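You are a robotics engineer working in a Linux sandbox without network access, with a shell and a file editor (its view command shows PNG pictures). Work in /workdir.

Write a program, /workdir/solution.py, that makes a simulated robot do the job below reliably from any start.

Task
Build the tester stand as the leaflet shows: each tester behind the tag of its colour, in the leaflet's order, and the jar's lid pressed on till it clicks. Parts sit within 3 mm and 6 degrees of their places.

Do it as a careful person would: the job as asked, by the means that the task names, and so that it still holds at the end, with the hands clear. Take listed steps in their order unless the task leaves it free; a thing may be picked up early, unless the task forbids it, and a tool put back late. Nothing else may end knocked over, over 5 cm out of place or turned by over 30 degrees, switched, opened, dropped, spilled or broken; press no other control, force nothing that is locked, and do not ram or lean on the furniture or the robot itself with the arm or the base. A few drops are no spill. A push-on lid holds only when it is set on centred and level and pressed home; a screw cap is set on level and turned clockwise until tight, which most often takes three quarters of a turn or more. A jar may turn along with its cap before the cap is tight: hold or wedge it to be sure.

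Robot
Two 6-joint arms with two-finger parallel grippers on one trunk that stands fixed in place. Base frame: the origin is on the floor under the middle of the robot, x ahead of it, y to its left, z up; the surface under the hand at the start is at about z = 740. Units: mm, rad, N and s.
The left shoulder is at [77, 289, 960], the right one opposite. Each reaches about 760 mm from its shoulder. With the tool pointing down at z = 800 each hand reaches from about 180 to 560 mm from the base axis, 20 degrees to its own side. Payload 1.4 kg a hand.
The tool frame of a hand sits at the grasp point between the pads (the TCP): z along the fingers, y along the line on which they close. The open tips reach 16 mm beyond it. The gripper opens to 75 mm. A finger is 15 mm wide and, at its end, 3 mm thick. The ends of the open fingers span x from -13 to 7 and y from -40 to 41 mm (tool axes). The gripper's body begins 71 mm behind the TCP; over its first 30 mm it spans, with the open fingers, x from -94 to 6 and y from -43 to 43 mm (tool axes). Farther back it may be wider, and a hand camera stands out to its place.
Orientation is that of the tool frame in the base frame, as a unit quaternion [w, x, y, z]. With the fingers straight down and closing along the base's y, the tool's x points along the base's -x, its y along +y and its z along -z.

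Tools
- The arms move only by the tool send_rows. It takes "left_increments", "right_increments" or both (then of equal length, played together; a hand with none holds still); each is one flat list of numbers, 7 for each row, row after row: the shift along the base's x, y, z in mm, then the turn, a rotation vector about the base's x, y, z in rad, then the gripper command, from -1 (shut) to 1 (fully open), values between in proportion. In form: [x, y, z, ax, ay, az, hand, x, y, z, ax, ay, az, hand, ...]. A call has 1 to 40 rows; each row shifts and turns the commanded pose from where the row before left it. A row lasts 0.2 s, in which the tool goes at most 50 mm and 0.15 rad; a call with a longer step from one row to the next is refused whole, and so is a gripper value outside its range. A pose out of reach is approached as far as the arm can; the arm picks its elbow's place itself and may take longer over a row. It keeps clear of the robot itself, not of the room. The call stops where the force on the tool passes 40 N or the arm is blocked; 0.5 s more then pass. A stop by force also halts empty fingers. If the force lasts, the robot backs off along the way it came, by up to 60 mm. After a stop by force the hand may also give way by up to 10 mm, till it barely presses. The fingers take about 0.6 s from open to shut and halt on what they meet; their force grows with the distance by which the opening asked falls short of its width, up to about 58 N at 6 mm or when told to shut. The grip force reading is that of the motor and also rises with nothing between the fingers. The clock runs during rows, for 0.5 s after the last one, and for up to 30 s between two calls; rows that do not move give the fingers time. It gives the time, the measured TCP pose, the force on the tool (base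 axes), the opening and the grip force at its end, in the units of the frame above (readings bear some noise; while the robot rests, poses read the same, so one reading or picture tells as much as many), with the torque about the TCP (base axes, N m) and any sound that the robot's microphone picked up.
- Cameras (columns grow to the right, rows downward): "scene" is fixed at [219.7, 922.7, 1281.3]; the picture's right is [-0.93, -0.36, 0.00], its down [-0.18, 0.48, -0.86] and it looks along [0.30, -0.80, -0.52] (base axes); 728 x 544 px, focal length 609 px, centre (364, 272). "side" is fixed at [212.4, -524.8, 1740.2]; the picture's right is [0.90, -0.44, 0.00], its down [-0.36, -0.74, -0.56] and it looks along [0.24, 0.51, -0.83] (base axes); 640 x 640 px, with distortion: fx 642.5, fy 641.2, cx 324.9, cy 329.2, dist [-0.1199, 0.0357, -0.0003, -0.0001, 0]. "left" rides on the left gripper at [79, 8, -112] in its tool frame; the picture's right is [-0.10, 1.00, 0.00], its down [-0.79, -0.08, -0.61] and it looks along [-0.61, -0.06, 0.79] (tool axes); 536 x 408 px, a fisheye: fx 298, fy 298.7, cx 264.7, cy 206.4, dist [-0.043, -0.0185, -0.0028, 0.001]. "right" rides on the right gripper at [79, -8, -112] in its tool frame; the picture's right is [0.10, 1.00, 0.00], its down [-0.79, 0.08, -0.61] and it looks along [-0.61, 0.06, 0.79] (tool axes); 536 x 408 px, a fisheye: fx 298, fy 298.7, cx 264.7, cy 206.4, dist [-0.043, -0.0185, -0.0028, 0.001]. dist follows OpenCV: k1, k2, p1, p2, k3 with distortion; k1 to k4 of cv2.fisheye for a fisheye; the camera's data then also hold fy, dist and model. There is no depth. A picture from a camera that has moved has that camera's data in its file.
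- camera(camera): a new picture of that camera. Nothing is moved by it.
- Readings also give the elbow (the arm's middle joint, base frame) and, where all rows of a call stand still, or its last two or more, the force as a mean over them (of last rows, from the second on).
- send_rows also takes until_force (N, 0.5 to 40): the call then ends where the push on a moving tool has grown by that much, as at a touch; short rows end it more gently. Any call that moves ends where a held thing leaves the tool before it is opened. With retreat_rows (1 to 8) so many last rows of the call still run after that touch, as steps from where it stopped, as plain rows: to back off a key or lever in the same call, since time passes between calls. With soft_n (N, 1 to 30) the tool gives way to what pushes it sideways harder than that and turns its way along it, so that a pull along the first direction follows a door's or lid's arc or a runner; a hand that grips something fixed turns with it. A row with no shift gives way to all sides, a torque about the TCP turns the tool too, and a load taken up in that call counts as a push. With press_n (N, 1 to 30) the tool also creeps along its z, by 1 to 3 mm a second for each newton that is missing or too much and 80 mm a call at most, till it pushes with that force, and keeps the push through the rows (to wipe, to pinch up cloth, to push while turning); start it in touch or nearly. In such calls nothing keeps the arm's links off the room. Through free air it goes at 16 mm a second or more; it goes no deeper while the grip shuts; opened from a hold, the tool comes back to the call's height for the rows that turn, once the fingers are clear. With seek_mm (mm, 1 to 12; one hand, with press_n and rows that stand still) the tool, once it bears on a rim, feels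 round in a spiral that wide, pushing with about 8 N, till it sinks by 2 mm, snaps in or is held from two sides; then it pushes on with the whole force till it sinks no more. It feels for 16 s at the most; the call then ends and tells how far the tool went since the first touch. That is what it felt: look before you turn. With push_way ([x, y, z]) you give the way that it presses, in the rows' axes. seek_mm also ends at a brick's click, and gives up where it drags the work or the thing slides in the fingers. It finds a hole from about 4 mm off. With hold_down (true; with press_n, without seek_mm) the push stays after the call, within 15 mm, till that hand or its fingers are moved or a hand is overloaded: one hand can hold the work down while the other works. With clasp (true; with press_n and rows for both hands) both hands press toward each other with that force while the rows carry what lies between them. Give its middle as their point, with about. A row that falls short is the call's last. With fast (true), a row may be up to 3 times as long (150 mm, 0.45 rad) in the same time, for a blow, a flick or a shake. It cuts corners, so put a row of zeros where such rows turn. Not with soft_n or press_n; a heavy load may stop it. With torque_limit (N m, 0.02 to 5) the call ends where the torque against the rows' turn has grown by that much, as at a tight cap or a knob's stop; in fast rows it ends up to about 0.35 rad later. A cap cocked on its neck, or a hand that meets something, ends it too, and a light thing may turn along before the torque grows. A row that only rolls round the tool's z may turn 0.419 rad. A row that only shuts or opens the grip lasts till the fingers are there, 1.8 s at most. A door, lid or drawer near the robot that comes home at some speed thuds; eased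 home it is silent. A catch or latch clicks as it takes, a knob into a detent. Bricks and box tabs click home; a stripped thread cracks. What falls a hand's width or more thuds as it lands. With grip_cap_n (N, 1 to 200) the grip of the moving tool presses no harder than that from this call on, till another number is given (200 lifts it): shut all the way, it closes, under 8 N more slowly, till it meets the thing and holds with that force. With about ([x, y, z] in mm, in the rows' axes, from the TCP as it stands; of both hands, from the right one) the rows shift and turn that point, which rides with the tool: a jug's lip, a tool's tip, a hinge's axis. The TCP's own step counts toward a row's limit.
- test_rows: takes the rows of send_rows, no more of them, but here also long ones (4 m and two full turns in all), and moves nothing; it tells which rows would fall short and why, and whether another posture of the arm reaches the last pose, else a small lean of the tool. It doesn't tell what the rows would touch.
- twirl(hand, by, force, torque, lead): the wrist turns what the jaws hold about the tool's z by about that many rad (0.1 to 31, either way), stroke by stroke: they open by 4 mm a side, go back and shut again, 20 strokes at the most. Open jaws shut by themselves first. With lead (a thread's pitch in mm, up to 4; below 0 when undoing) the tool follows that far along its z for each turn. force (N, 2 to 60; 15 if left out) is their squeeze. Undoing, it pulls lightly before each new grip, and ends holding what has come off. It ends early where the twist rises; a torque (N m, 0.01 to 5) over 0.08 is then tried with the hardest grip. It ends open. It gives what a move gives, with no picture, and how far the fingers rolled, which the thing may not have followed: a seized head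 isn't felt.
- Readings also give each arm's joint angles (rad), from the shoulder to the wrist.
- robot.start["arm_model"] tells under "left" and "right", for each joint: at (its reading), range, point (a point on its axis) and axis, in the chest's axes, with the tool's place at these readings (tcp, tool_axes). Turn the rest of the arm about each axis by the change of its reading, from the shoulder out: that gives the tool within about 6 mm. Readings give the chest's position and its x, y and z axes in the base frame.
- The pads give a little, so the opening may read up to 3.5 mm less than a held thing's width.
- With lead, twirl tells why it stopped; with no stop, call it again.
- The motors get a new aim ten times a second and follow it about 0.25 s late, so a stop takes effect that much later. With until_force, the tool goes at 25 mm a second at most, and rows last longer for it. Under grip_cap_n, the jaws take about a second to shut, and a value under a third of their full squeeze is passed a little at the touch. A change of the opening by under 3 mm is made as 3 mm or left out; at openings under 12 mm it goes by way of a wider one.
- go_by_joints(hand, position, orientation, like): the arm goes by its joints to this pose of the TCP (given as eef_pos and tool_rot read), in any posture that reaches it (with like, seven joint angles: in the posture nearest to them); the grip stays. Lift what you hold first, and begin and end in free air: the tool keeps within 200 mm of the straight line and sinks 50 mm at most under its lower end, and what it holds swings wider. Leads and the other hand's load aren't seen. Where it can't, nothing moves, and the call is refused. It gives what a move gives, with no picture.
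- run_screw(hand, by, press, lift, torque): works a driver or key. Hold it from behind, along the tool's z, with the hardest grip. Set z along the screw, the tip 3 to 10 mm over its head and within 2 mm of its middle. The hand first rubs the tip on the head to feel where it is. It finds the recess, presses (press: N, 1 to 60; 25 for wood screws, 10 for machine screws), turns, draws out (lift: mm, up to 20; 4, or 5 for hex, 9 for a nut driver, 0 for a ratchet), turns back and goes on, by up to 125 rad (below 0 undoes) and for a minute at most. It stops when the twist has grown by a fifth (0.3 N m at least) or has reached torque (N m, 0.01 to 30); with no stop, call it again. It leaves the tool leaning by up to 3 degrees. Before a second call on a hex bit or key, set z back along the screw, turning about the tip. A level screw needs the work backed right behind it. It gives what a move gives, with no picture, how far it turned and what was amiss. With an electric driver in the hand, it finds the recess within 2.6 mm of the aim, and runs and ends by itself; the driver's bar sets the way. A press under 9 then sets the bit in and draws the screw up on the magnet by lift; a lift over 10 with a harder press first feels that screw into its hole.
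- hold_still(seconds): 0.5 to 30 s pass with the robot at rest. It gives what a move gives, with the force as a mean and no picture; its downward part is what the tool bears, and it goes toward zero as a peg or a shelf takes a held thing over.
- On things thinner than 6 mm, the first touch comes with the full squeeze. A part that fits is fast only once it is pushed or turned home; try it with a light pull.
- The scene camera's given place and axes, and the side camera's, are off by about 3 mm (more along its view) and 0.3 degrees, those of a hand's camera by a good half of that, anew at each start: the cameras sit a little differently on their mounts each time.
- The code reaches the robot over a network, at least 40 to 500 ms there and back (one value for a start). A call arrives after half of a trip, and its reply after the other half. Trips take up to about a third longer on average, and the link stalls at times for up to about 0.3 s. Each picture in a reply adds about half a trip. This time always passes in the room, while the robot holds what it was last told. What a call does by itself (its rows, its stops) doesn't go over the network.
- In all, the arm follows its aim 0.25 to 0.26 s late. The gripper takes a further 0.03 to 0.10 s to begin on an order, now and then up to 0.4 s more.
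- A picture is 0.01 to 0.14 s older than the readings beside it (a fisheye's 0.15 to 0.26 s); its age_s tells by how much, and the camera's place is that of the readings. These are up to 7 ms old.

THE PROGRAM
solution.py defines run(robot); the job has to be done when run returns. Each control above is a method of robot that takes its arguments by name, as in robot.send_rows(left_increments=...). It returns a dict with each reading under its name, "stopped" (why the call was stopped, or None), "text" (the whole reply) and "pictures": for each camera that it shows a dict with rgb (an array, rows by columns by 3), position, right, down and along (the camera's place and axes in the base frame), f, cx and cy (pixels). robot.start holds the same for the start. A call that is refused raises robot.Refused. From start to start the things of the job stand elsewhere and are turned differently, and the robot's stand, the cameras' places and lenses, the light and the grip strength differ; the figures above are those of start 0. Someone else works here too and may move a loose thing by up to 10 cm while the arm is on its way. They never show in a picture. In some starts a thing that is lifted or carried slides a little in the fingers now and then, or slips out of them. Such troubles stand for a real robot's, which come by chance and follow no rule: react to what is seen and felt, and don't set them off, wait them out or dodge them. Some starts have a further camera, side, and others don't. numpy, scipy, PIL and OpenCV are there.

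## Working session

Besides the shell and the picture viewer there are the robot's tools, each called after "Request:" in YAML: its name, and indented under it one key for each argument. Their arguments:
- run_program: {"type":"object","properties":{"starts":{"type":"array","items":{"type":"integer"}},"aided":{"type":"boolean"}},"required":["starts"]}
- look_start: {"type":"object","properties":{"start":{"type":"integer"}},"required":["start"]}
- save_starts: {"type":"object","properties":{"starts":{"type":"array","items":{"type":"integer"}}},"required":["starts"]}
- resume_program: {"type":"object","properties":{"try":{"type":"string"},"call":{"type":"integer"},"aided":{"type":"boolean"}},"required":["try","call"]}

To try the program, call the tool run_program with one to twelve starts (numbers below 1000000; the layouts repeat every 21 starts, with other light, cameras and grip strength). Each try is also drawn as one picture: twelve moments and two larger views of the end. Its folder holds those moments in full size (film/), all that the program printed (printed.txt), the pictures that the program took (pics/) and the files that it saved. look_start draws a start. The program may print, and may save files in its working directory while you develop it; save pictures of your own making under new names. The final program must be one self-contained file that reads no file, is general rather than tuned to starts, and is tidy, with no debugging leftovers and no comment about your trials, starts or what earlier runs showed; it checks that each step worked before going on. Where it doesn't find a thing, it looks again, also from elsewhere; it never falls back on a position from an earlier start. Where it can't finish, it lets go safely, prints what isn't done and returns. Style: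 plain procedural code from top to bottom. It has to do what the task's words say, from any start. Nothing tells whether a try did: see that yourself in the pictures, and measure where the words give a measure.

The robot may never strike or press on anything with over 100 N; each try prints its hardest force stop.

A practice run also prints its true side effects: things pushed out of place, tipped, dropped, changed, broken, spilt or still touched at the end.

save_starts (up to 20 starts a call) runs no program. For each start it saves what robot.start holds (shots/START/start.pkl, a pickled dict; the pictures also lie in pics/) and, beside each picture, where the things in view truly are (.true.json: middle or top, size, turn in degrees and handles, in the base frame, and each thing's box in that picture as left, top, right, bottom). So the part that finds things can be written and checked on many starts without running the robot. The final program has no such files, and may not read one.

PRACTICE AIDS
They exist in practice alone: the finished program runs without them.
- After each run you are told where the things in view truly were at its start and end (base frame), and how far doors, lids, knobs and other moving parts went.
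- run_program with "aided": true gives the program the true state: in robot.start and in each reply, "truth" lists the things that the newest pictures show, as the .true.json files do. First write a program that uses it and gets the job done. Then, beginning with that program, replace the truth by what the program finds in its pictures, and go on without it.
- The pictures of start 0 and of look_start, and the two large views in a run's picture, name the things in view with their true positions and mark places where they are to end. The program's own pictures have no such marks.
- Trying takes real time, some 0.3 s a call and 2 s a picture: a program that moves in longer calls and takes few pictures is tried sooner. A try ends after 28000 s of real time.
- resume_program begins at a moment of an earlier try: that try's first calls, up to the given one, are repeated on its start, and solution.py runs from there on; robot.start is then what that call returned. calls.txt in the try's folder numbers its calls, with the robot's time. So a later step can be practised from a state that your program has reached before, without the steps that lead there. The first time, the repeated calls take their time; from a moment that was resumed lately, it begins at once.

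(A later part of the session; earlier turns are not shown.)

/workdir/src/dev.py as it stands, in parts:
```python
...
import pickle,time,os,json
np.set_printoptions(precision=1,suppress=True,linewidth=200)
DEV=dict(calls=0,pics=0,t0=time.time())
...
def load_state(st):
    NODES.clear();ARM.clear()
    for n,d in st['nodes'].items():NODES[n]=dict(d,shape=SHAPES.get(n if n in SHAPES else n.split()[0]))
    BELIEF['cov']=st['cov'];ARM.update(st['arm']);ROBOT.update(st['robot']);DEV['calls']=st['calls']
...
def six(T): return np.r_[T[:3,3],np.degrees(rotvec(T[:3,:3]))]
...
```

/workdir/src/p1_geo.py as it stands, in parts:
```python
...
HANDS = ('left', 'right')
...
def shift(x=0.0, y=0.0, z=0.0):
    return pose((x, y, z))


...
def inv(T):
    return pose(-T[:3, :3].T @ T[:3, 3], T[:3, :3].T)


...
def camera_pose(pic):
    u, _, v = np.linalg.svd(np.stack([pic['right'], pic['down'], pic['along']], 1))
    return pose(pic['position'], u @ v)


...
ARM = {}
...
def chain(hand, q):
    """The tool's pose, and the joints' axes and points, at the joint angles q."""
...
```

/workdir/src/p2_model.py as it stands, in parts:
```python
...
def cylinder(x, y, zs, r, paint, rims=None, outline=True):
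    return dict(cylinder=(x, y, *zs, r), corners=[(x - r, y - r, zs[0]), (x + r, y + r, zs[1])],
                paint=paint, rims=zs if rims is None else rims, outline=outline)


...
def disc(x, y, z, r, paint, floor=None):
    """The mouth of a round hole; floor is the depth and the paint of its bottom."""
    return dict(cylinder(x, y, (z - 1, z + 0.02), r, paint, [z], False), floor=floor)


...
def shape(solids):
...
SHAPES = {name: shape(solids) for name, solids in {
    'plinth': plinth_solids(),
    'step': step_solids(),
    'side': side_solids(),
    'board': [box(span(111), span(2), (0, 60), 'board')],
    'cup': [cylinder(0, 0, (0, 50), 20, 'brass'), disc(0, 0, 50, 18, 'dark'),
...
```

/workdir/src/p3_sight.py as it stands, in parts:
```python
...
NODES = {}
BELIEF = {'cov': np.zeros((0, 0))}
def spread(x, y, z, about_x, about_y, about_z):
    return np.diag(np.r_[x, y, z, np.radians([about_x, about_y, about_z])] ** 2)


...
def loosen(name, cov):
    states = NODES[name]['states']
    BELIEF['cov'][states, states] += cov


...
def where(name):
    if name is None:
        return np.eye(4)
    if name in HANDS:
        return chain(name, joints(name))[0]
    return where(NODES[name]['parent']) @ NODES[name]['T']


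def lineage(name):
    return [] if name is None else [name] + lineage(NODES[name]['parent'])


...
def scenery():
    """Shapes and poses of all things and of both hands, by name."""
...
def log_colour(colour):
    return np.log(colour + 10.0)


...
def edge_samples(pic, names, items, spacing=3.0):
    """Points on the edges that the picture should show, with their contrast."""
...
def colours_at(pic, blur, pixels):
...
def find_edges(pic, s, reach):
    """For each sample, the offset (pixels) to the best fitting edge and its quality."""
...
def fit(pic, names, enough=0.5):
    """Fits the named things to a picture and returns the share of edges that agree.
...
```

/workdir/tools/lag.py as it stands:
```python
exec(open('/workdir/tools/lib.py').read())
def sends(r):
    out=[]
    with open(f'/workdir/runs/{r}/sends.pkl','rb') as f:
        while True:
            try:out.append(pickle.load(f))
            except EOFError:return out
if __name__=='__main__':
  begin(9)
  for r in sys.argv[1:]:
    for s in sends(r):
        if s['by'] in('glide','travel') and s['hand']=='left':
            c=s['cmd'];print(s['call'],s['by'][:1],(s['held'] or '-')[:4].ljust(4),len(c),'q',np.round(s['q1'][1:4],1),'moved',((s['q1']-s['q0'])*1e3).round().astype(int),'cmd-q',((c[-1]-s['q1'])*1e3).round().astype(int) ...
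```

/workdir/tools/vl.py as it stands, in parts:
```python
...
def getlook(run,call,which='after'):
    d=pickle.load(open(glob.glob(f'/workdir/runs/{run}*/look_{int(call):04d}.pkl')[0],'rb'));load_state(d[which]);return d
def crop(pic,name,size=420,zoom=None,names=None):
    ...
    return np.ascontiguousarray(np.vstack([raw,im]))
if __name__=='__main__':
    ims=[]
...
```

View /workdir/viz/v.png

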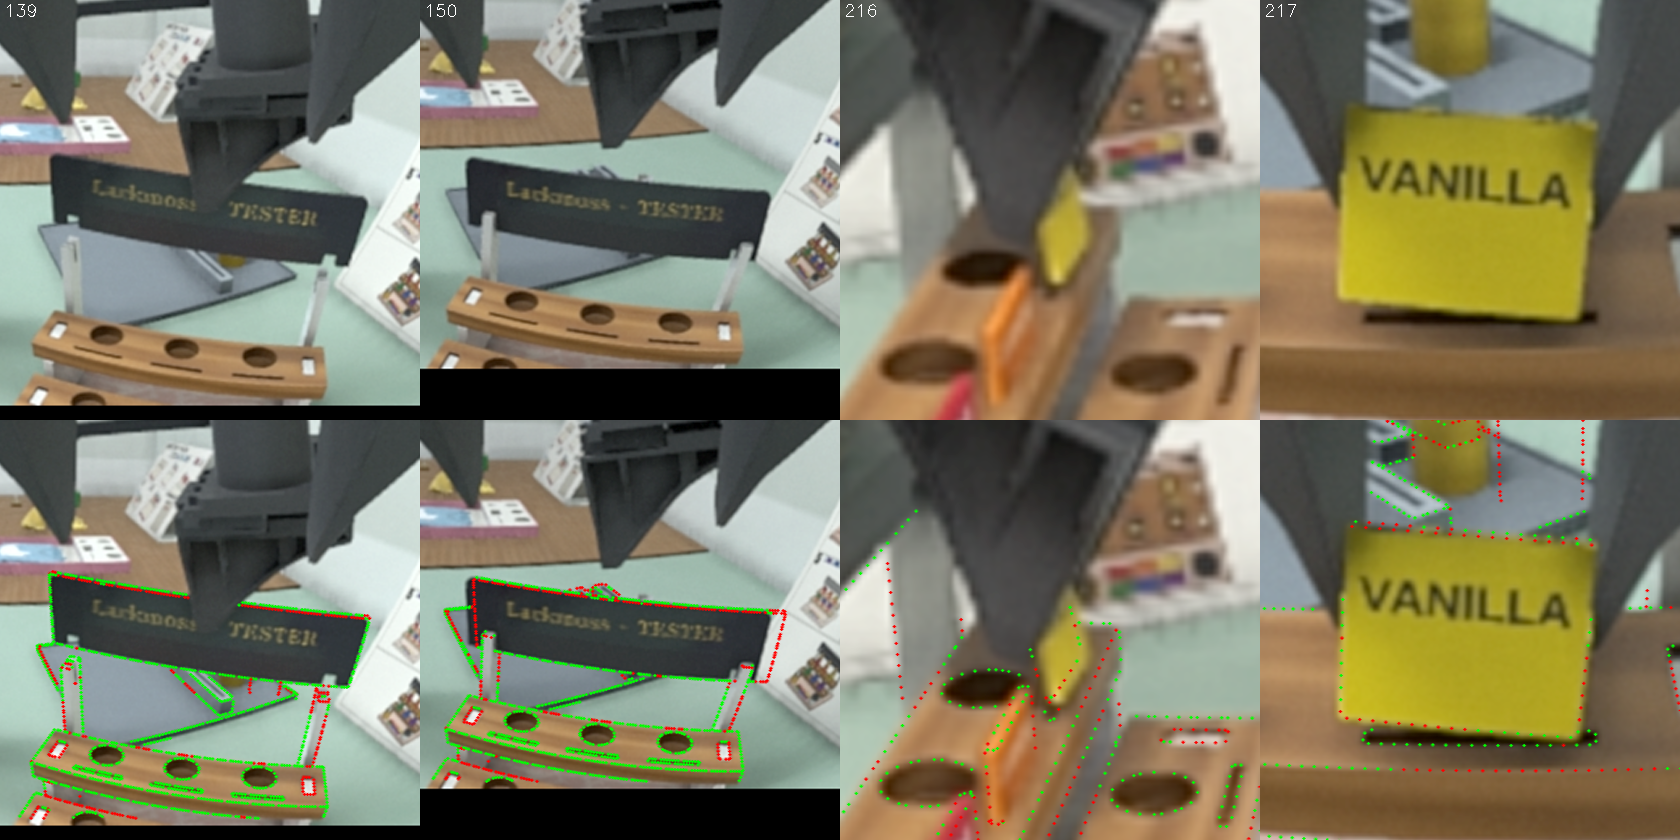

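```bash
cd /workdir && cat > tools/t11.py <<'E'
exec(open('/workdir/tools/vl.py').read().split("if __name__")[0])
for run,call in (('014',206),('014',208),('014',214),('014',217),('014',227),('014',239),('014',263)):
    d=getlook(run,call);pic=dict(d['pic']);name=d['wanted'][0];T0=NODES[name]['T'].copy()
    st=NODES[name]['states'];sd=np.sqrt(np.diag(BELIEF['cov'])[st][:3])
    loosen(name,spread(2,2,2,2,2,2));a=fit(pic,[name],0);b=fit(pic,[name],0)
    print(call,name,'sd',sd,'share %.2f %.2f'%(a,b),six(inv(T0)@NODES[name]['T']),'sd',np.sqrt(np.diag(BELIEF['cov'])[st][:3]),'on parent',six(NODES[name]['T'])[:3])
    s=edge_samples(pic,[name],scenery());o,q=find_edges(pic,s,2)
    print('    ',[(int(e%1000),int((s['edge']==e).sum()),round(float(np.median(o[s['edge']==e])),1),round(float(q[s['edge']==e].mean()),1)) for e in np.unique(s['edge'])])
print([(k,a,b) for k,(a,b) in enumerate(SHAPES['tag red']['solids'][0]['edges'])])
E
python tools/t11.py | sed 's/array//g'; python tools/vl.py 014 206::150 208::150 214::130 227::130
```

```text
206 tag yellow sd [0.1 0.1 0.1] share 1.00 1.00 [-0.3  1.5 -1.3 -1.8  0.5 -0.1] sd [0.2 0.8 0.3] on parent [ -70.5 -152.4    6.7]
     [(0, 9, -0.1, 1.0), (2, 1, -0.2, 0.9), (5, 18, 0.4, 1.0), (6, 10, 0.1, 1.0), (9, 18, -0.4, 1.0), (10, 1, -0.0, 0.8)]
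208 tag yellow sd [0.1 0.1 0.1] share 0.83 0.80 [-0.2  1.4 -1.  -1.1  0.2 -0.5] sd [0.2 0.8 0.3] on parent [ -70.3 -152.4    7. ]
     [(0, 11, -0.1, 1.0), (5, 18, 0.0, 0.4), (6, 11, -0.0, 1.0), (9, 18, -0.2, 0.9), (10, 1, -0.1, 0.7)]
214 tag yellow sd [0.2 0.6 0.4] share 0.82 0.81 [ 0.   0.2 -0.1  0.2 -0.   0.1] sd [0.2 0.6 0.4] on parent [17.7 -0.  21.7]
     [(0, 10, -0.2, 1.0), (4, 18, 0.0, 1.0), (5, 18, 0.0, 0.2), (6, 10, 0.1, 1.0), (9, 18, 0.0, 0.6)]
217 tag yellow sd [0.2 0.6 0.4] share 0.67 0.66 [-0.4  3.3 -1.4 -1.4  0.2 -3.4] sd [0.2 0.7 0.4] on parent [16.2  0.4 24.7]
     [(0, 8, -0.1, 1.0), (4, 18, 0.0, 1.0), (5, 18, 0.0, 0.3), (6, 11, 0.0, 0.9), (9, 18, 0.0, 0.8)]
227 tag yellow sd [0.3 0.7 0.5] share 0.82 0.72 [-0.5  1.6 -1.   0.9  0.8 -1. ] sd [0.2 0.9 0.3] on parent [ 57.5 -11.1   4.6]
     [(0, 9, -0.1, 1.0), (2, 1, 0.7, 0.6), (5, 18, 0.0, 0.3), (6, 9, 0.1, 1.0), (9, 18, -0.1, 1.0), (10, 1, 0.0, 0.0)]
239 tag green sd [0.2 0.5 0.6] share 0.52 0.51 [ 0.1 -0.3  0.1 -0.7 -0.2 -0.3] sd [0.2 0.7 0.7] on parent [ 8.5 -0.3 26.8]
     [(0, 6, 0.1, 1.0), (4, 18, 0.0, 1.0), (5, 18, 0.0, 0.0), (6, 6, 0.1, 0.3), (9, 18, 0.0, 0.8)]
263 tag blue sd [0.2 0.5 0.5] share 0.62 0.64 [ 0.1 -0.6  0.6  0.7  1.5  2. ] sd [0.2 0.8 0.8] on parent [ 9.7 -0.  27.2]
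     [(0, 15, 0.0, 1.0), (2, 1, 0.0, 0.0), (4, 18, 0.2, 1.0), (5, 17, 0.0, 0.0), (6, 6, 0.0, 0.3), (9, 18, 0.0, 0.8)]
[(0, ([-18. ,  -1.5,  30. ]), ([-18. ,  -1.5,   0. ])), (1, ([-18. ,   1.5,   0. ]), ([-18. ,  -1.5,   0. ])), (2, ([-18. ,   1.5,  30. ]), ([-18. ,  -1.5,  30. ])), (3, ([-18. ,   1.5,  30. ]), ([-18. ,   1.5,   0. ])), (4, ([18. , -1.5,  0. ]), ([-18. ,  -1.5,   0. ])), (5, ([18. , -1.5, 30. ]), ([-18. ,  -1.5,  30. ])), (6, ([18. , -1.5, 30. ]), ([18. , -1.5,  0. ])), (7, ([18. ,  1.5,  0. ]), ([-18. ,   1.5,   0. ])), (8, ([18. ,  1.5,  0. ]), ([18. , -1.5,  0. ])), (9, ([18. ,  1.5, 30. ]), ([-18. ,   1.5,  30. ])), (10, ([18. ,  1.5, 30. ]), ([18. , -1.5, 30. ])), (11, ([18. ,  1.5, 30. ]), ([18. ,  1.5,  0. ]))]
```

View /workdir/viz/v.png

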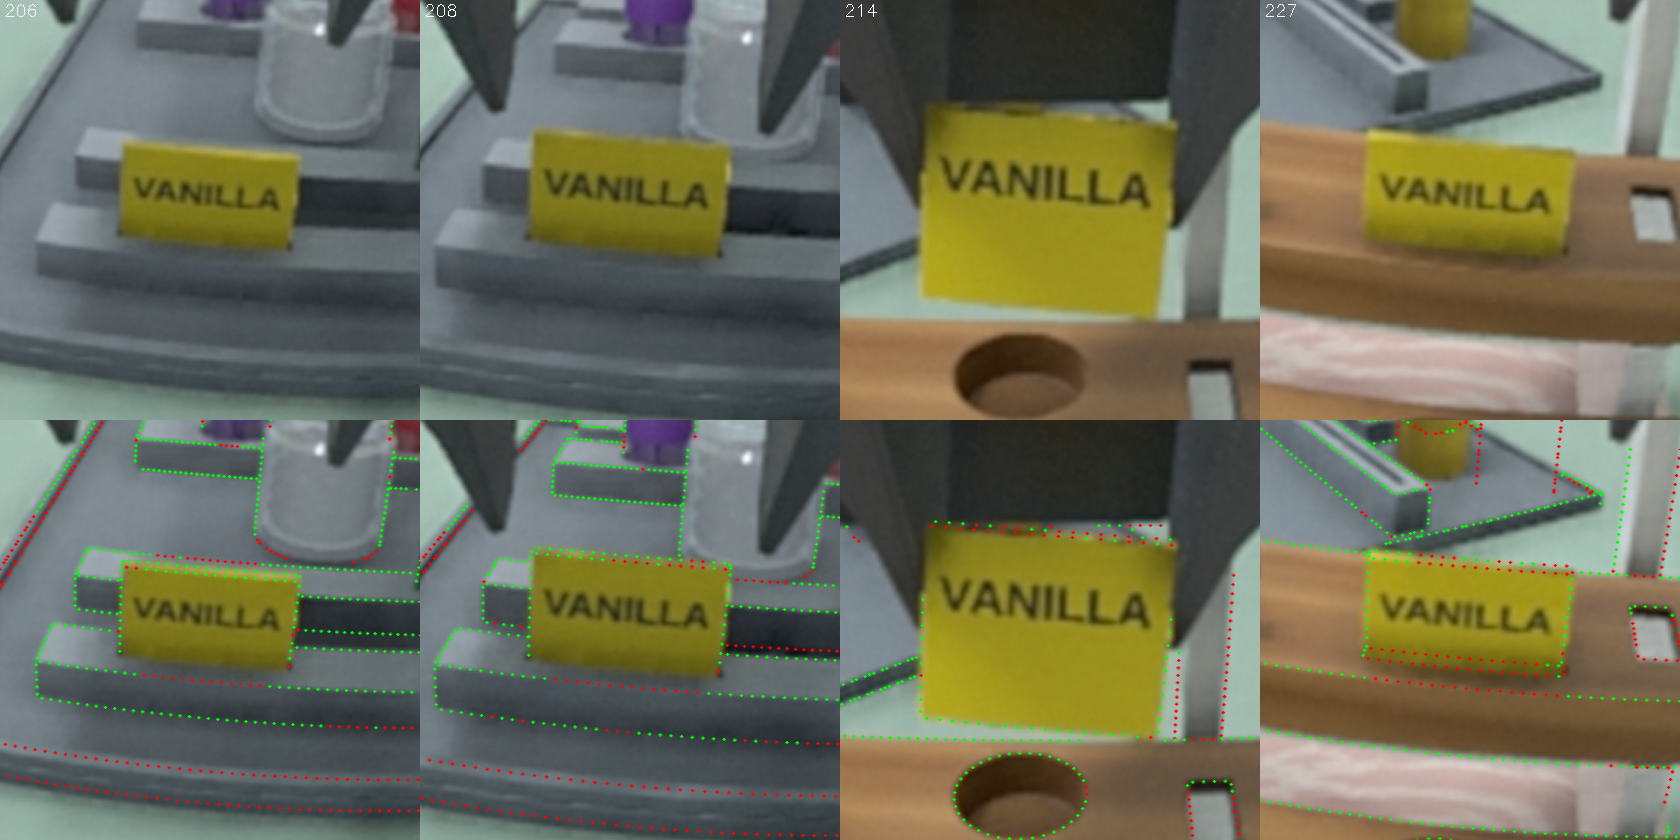

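```bash
cd /workdir && python tools/vl.py 014 285::400 287::200 288::400 298::400
```

```text
(no output)
```

View /workdir/viz/v.png

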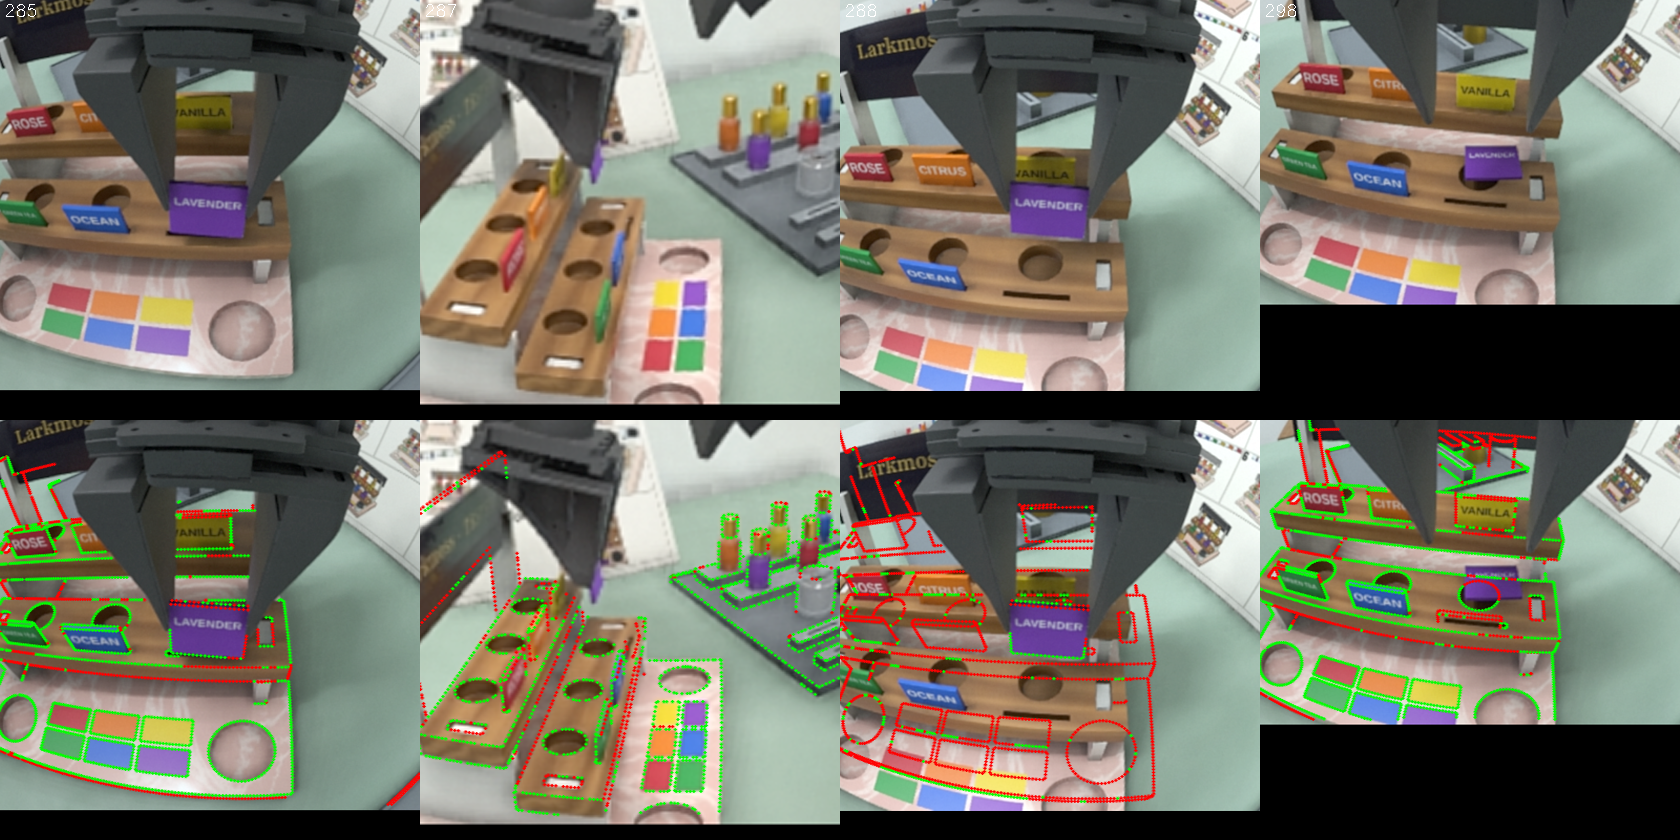

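```bash
cd /workdir && cat > tools/t12.py <<'E'
exec(open('/workdir/tools/vl.py').read().split("if __name__")[0])
exec(open('/workdir/tools/lag.py').read().split("if __name__")[0].split('\n',1)[1])
for call in (277,285,287,288,297,298):
  for w in ('before','after'):
    d=getlook('014',call,w);a=ARM['right']
    print(call,w,'read',np.round(a['read'],3),'err',(NODES['right']['T']*1e3).round(),'pose',a['pose'][:3,3],'fk',chain('right',a['read'])[0][:3,3],'true',where('right')[:3,3])
for s in sends('014_start9'):
    if 283<=s['call']<=291:print(s['call'],s['by'],s['hand'],np.round(s['cmd'][-1],3),np.round(s['q1'],3))
E
python tools/t12.py | sed 's/  */ /g'; sed -i 's/precision=1/precision=2/' src/dev.py
```

```text
277 before read [0.1 0.4 2.1 0.2 1.6 0.1] err [ 4. 14. -12. 29. 32. 15.] pose [ 421.4 -274.9 799.9] fk [ 421.4 -274.9 799.9] true [ 417.3 -278.4 796.7]
277 after read [0.1 0.4 2.1 0.2 1.6 0.1] err [ 3. 11. -12. 30. 29. 16.] pose [ 421.4 -274.9 799.9] fk [ 421.4 -274.9 799.9] true [ 417.4 -278.1 797.7]
285 before read [ 0.6 1.2 0.4 1.4 1.4 -0.4] err [ 3. 11. -12. 30. 29. 15.] pose [470.6 10.8 870.1] fk [470.6 10.8 870.1] true [467. 4.9 867.6]
285 after read [ 0.6 1.2 0.4 1.4 1.4 -0.4] err [-12. 30. 36. 42. 35. 5.] pose [470.6 10.8 870.1] fk [470.6 10.8 870.1] true [461.1 -10.7 847.2]
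287 before read [ 0.6 1.2 0.5 1.3 1.4 -0.4] err [-12. 30. 36. 42. 35. 5.] pose [462.8 18.3 862.7] fk [462.8 18.3 862.7] true [453. -3.9 839.8]
287 after read [ 0.6 1.2 0.5 1.3 1.4 -0.4] err [-12. 30. 36. 42. 36. 5.] pose [462.8 18.3 862.7] fk [462.8 18.3 862.7] true [453. -3.9 839.8]
288 before read [ 0.6 1.2 0.5 1.3 1.4 -0.4] err [-12. 30. 36. 42. 36. 5.] pose [462.8 18.3 862.7] fk [462.8 18.3 862.7] true [453. -3.9 839.8]
288 after read [ 0.6 1.2 0.5 1.3 1.4 -0.4] err [-12. 30. 36. 42. 36. 5.] pose [462.8 18.3 862.7] fk [462.8 18.3 862.7] true [453. -3.9 839.8]
297 before read [ 0.6 0.7 1.2 0.8 1.4 -0.4] err [-12. 30. 36. 42. 36. 5.] pose [452.3 5.4 883.2] fk [452.3 5.4 883.2] true [440.7 -17.5 856.9]
297 after read [ 0.6 0.7 1.2 0.8 1.4 -0.4] err [-12. 30. 35. 42. 36. 5.] pose [452.3 5.4 883.2] fk [452.3 5.4 883.2] true [440.7 -17.5 856.9]
298 before read [ 0.6 0.7 1.2 0.8 1.4 -0.4] err [-12. 30. 35. 42. 36. 5.] pose [452.3 5.4 883.2] fk [452.3 5.4 883.2] true [440.7 -17.5 856.9]
298 after read [ 0.6 0.7 1.2 0.8 1.4 -0.4] err [ -7. 26. -31. 43. 33. 5.] pose [452.3 5.4 883.2] fk [452.3 5.4 883.2] true [454.7 -3.8 878. ]
283 glide right [0.1 0.4 2.1 0.3 1.6 0.1] [0.1 0.4 2.1 0.3 1.6 0.1]
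284 travel right [ 0.6 1.2 0.3 1.5 1.4 -0.4] [ 0.6 1.2 0.4 1.4 1.4 -0.4]
286 glide right [ 0.7 1.1 0.5 1.3 1.4 -0.4] [ 0.6 1.2 0.5 1.3 1.4 -0.4]
289 glide right [ 0.6 1.1 0.5 1.3 1.4 -0.4] [ 0.6 1.1 0.5 1.3 1.4 -0.4]
290 glide right [ 0.7 1.2 0.5 1.3 1.4 -0.4] [ 0.6 1.1 0.5 1.3 1.4 -0.4]
291 glide right [ 0.6 1.2 0.5 1.3 1.4 -0.4] [ 0.6 1.1 0.5 1.3 1.4 -0.4]
```

```bash
cd /workdir && cat > tools/t12.py <<'E'
exec(open('/workdir/tools/vl.py').read().split("if __name__")[0])
exec(open('/workdir/tools/lag.py').read().split("if __name__")[0].split('\n',1)[1])
np.set_printoptions(precision=3)
for f in sorted(glob.glob('runs/014*/look_*.pkl'))[-22:]:
    d=getlook('014',f[-8:-4],'before');h=d['pic']['node'].split()[1];a=ARM[h]
    print(f[-8:-4],h,(inv(a['pose'])@camera_pose(d['pic']))[:3,3].round(1),d['pic'].get('age_s'),end=' | ')
print(d['pic'].keys())
for s in sends('014_start9'):
    if s['call']==284:print(np.array([np.r_[q,chain('right',q)[0][:3,3]] for q in s['cmd'][-9:]]),s['q1'])
E
python tools/t12.py | sed 's/  */ /g'; sed -n '282,290p' runs/014*/calls.txt
```

```text
0227 right [ 79.4 -8.2 -113. ] 0.17 | 0229 right [ 79. -8.5 -112.7] 0.168 | 0231 right [ 78.9 -8. -112.6] 0.174 | 0236 right [ 79.7 -8.1 -112.8] 0.162 | 0238 left [ 79.6 8. -112.1] 0.243 | 0239 right [ 79.5 -7.6 -113. ] 0.193 | 0248 left [ 79.5 8. -112.2] 0.225 | 0249 right [ 79.3 -8.3 -113. ] 0.192 | 0251 right [ 79.1 -8.5 -112.9] 0.163 | 0253 right [ 79.1 -8.3 -113. ] 0.172 | 0260 right [ 79.1 -7.4 -112.6] 0.192 | 0262 left [ 79.5 8. -112.2] 0.227 | 0263 right [ 79.5 -8.2 -112.9] 0.173 | 0272 left [ 79.5 8.1 -112.2] 0.245 | 0273 right [ 79.4 -8. -112.9] 0.188 | 0275 right [ 78.9 -8.6 -112.9] 0.17 | 0277 right [ 79. -9.1 -112.7] 0.165 | 0285 right [ 81. -7.8 -110.7] 0.191 | 0287 left [ 79.5 8.1 -112.2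] 0.23 | 0288 right [ 74.1 -9.5 -116.5] 0.167 | 0297 left [ 79.5 8. -112.2] 0.232 | 0298 right [ 79.4 -7.8 -113.1] 0.178 | dict_keys(['position', 'right', 'down', 'along', 'f', 'cx', 'cy', 'fy', 'dist', 'model', 'age_s', 'rgb', 'node', 'share'])
[[ 0.29 0.679 1.356 0.837 1.505 -0.13 493.298 -165.508 866.361]
 [ 0.353 0.781 1.167 0.953 1.486 -0.181 500.008 -131.746 869.735]
 [ 0.416 0.882 0.978 1.069 1.468 -0.232 500.706 -98.114 871.616]
 [ 0.476 0.979 0.798 1.179 1.451 -0.281 495.779 -67.123 872.044]
 [ 0.529 1.065 0.637 1.278 1.435 -0.324 486.81 -40.772 871.332]
 [ 0.574 1.137 0.502 1.36 1.422 -0.361 476.137 -20.237 869.972]
 [ 0.608 1.192 0.401 1.422 1.412 -0.388 466.28 -5.87 868.506]
 [ 0.629 1.225 0.338 1.461 1.406 -0.405 459.404 2.517 867.41 ]
 [ 0.636 1.237 0.317 1.474 1.404 -0.411 456.946 5.261 867.007]] [ 0.63 1.193 0.391 1.376 1.412 -0.402]
282 492.5 s send_rows
283 494.5 s send_rows
284 499.1 s send_rows
285 499.4 s camera
286 501.2 s send_rows
287 501.5 s camera
288 502.2 s camera
289 503.7 s send_rows
290 504.9 s send_rows
```

```bash
cd /workdir && python - <<'E'
exec(open('/workdir/tools/vl.py').read().split("if __name__")[0])
ims=[]
for run,call,name,z in (('012',37,'side 1',230),('012',62,'side 2',230),('012',51,'cup',150),('014',275,'jar',110)):
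    d=getlook(run,call);ims.append(crop(dict(d['pic']),name,zoom=z))
cv2.imwrite('viz/v.png',np.hstack(ims))
E
```

```text
(no output)
```

View /workdir/viz/v.png

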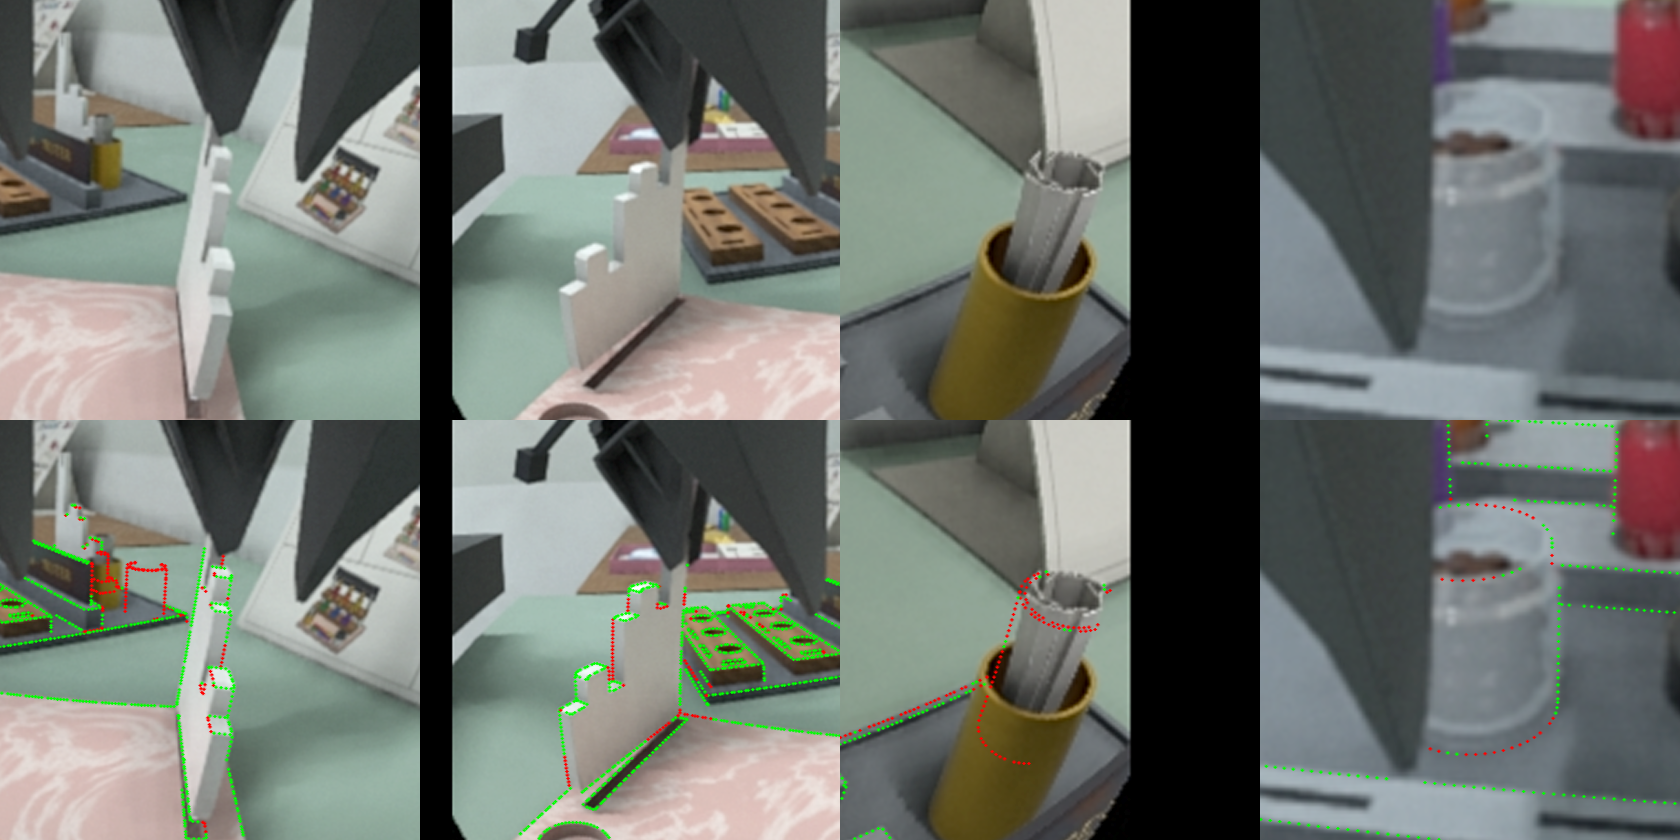

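```bash
cd /workdir && python - <<'E'
exec(open('/workdir/tools/vl.py').read().split("if __name__")[0])
ims=[]
for run,call,name,z in (('014',153,'jar',130),('014',156,'jar',150),('014',229,'jar',130),('014',182,'lid',130)):
    d=getlook(run,call);ims.append(crop(dict(d['pic']),name,zoom=z))
cv2.imwrite('viz/v.png',np.hstack(ims))
E
```

```text
(no output)
```

View /workdir/viz/v.png

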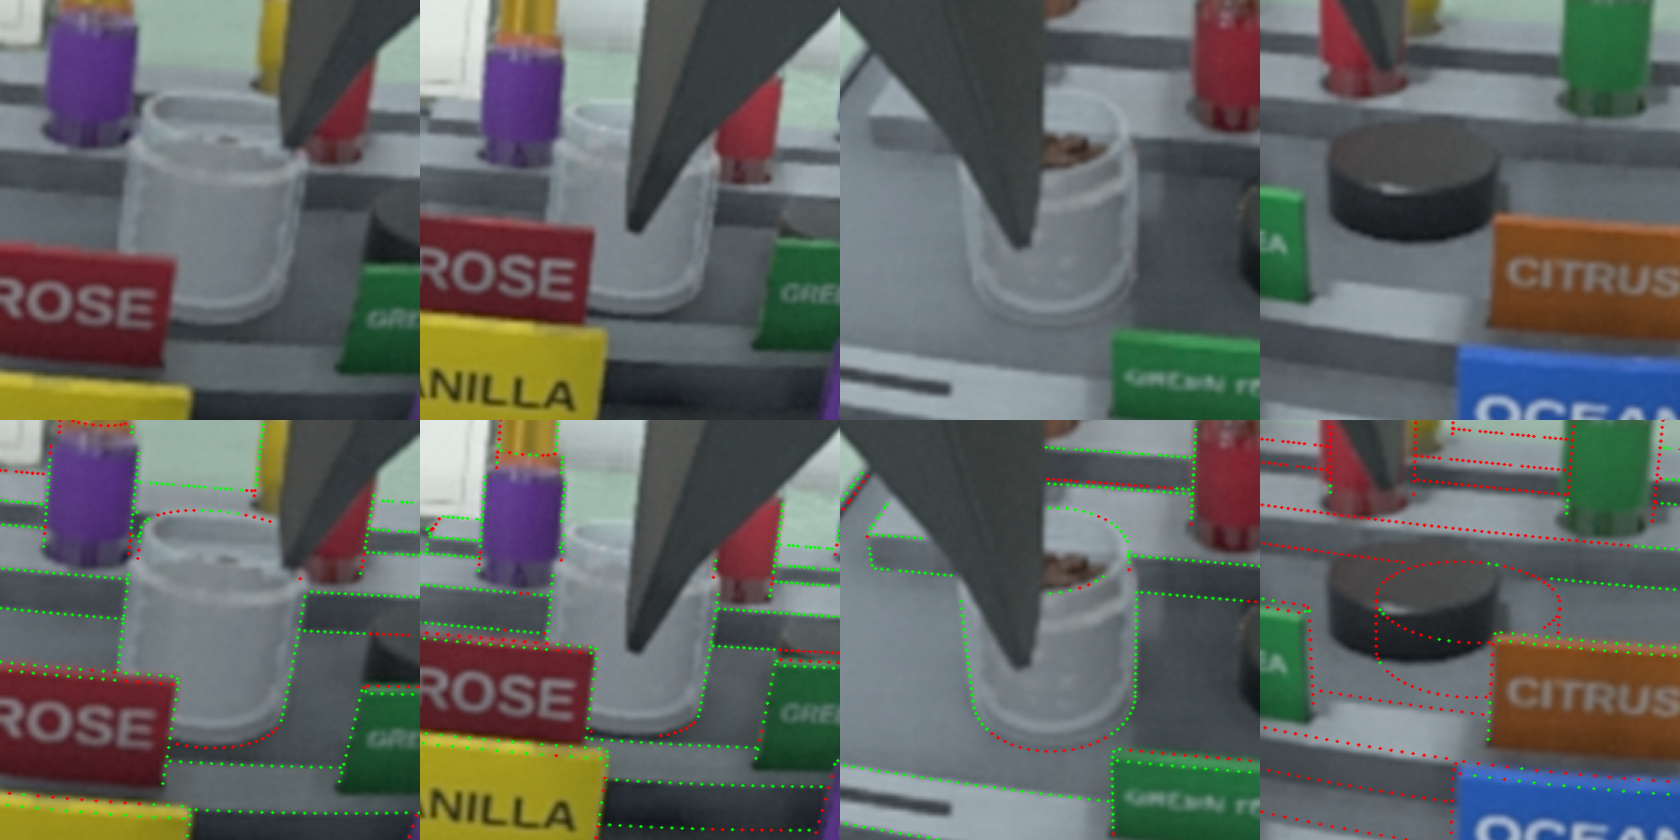

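```bash
cd /workdir && cat > tools/dimfit.py <<'E'
exec(open('/workdir/tools/vl.py').read().split("if __name__")[0])
from scipy.optimize import minimize
def dimfit(name,looks,make,p0,steps,move=True):
    data=[]
    for run,call in looks:
        d=getlook(run,call);pic=dict(d['pic'])
        if name in lineage(name) and NODES[name]['parent'] in HANDS and move: continue
        data.append((d,pic))
    def score(p,blur,show=False):
        form=shape(make(*p[2:]));tot=0;ims=[]
        for d,pic in data:
            load_state(pickle.loads(pickle.dumps(d['after'])));NODES[name]['shape']=form
            if move:NODES[name]['T']=NODES[name]['T']@shift(*p[:2])
            s=edge_samples(pic,[name],scenery(),2)
            if len(s['item'])>10:
                ch=log_colour(colours_at(pic,blur,s['pixel']+s['normal']*blur))-log_colour(colours_at(pic,blur,s['pixel']-s['normal']*blur))
                tot+=np.tanh((ch*s['hue']).sum(1)/.6).mean()
            if show:ims.append(crop(pic,name))
        return ims if show else -tot
    p=np.array(p0,float)
    for blur,k in ((2.,1),(1.,.35)):
        r=minimize(score,p,args=(blur,),method='Nelder-Mead',options=dict(initial_simplex=np.vstack([p,p+k*np.diag(steps)]),maxfev=160));p=r.x
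    print(name,p,r.fun/len(data));return score(p,1.,True)
if __name__=='__main__':
    ims=dimfit('cup',[('012',c) for c in (23,26,49,51,37)]+[('013',c) for c in (101,125,128)],lambda r,h,ri:[cylinder(0,0,(0,h),r,'brass'),disc(0,0,h,ri,'dark'),cylinder(0,0,(h,95),12,'paper',[],False)],[-5,-28,20,55,18],[5,5,1,4,1])
    cv2.imwrite('viz/v.png',np.hstack([ims[k] for k in (0,3,4,6)]))
    dimfit('lid',[('014',c) for c in (153,229,231,251,253,275)],lambda r,h:[cylinder(0,0,(0,h),r,'lid')],[-8,8,21,13.7],[4,4,1,1])
E
time python tools/dimfit.py
```

```text
cup [-11.77 -17.85  21.07  60.02  16.66] -0.08556398290865974
lid [-14.24  13.96  20.6   12.99] -0.5484537780105585
real	0m24.371s
user	0m24.407s
sys	0m0.160s
```

View /workdir/viz/v.png

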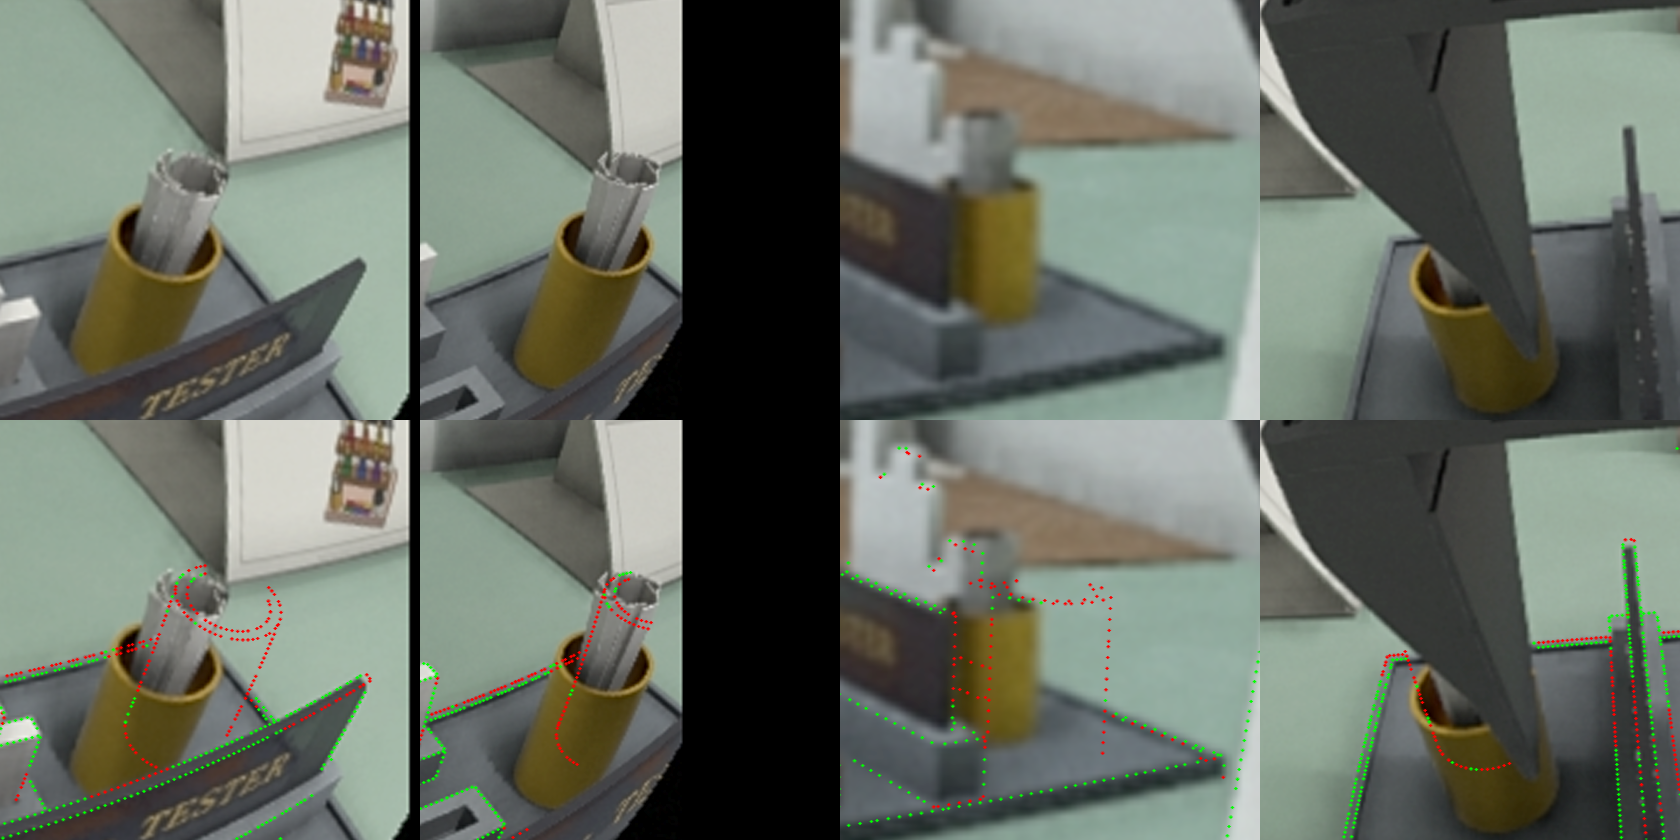

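```bash
cd /workdir && python - <<'E'
exec(open('/workdir/tools/dimfit.py').read().split("if __name__==")[0].replace('"if __name__")','"if __name"+"__")'))
ims=dimfit('cup',[('012',c) for c in (23,26,49,51,37)]+[('013',c) for c in (101,125,128)],lambda r,h,ri:[cylinder(0,0,(0,h),r,'brass'),disc(0,0,h,ri,'dark'),cylinder(0,0,(h,95),11,'paper',[],False)],[-33,-8,20,55,18],[5,5,1,4,1])
cv2.imwrite('viz/v.png',np.hstack([ims[k] for k in (0,3,4,6)]))
E
```

```text
cup [-42.36 -25.15  17.73  65.02  21.44] -0.3598615594876
```

View /workdir/viz/v.png

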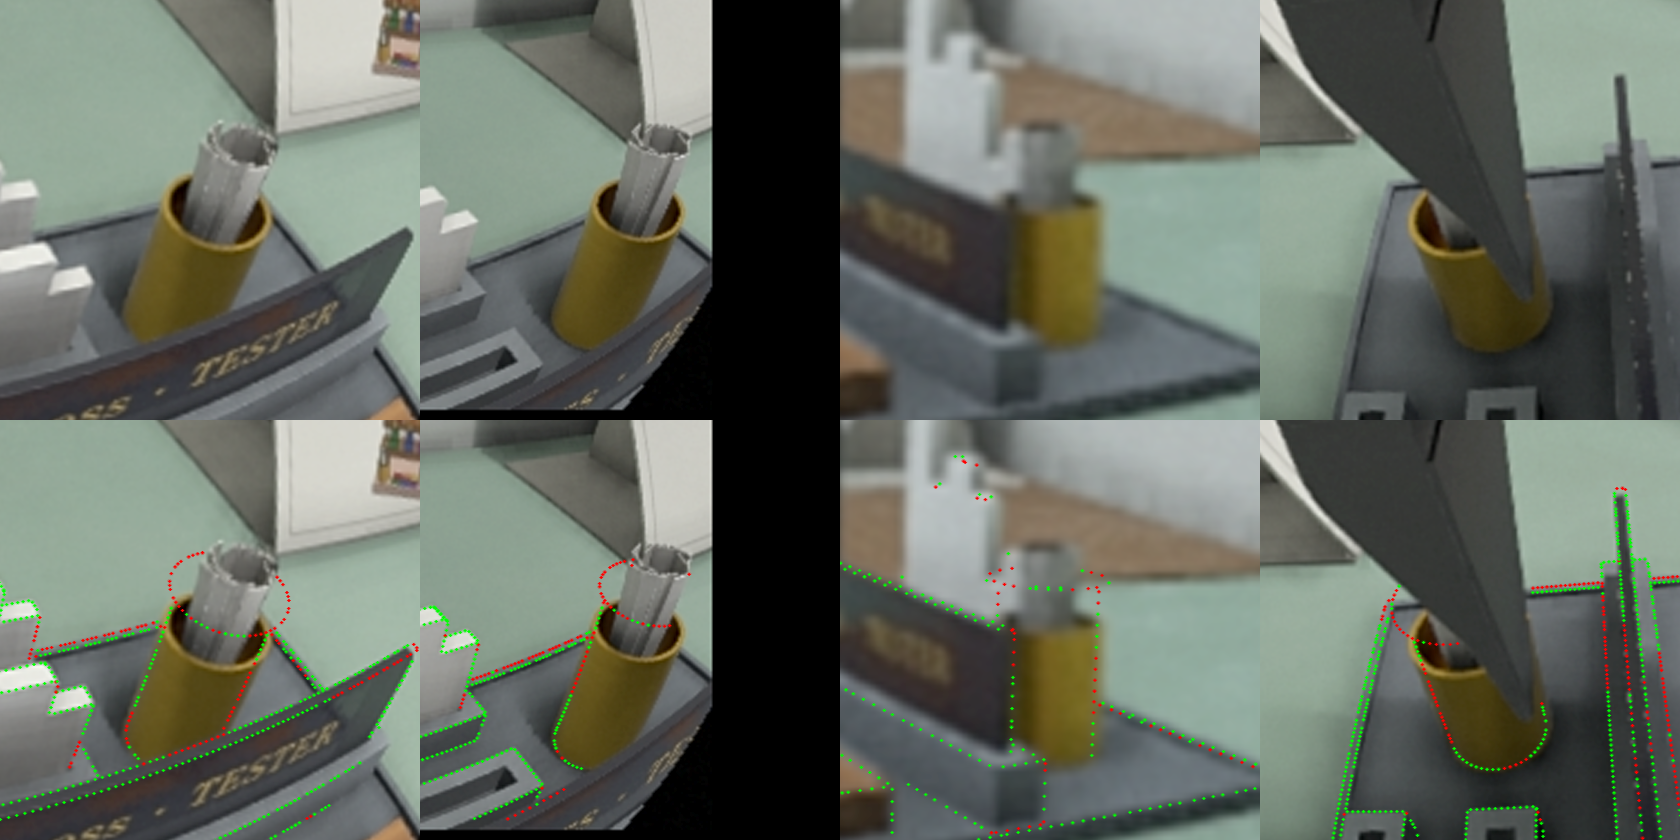

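```bash
cd /workdir && python - <<'E'
exec(open('/workdir/tools/dimfit.py').read().split("if __name__==")[0].replace('"if __name__")','"if __name"+"__")'))
ims=dimfit('cup',[('012',c) for c in (23,26,49,51,37)]+[('013',c) for c in (101,125,128)],lambda r,h:[cylinder(0,0,(0,h),r,'brass'),disc(0,0,h,r-2,'dark'),cylinder(0,0,(h,80),11,'paper',[],False)],[-43.5,-26,18.5,51],[1.5,1.5,1,2])
cv2.imwrite('viz/v.png',np.hstack([ims[k] for k in (0,3,4,6)]))
E
```

```text
cup [-42.82 -25.3   19.    49.72] -0.5352057812320912
```

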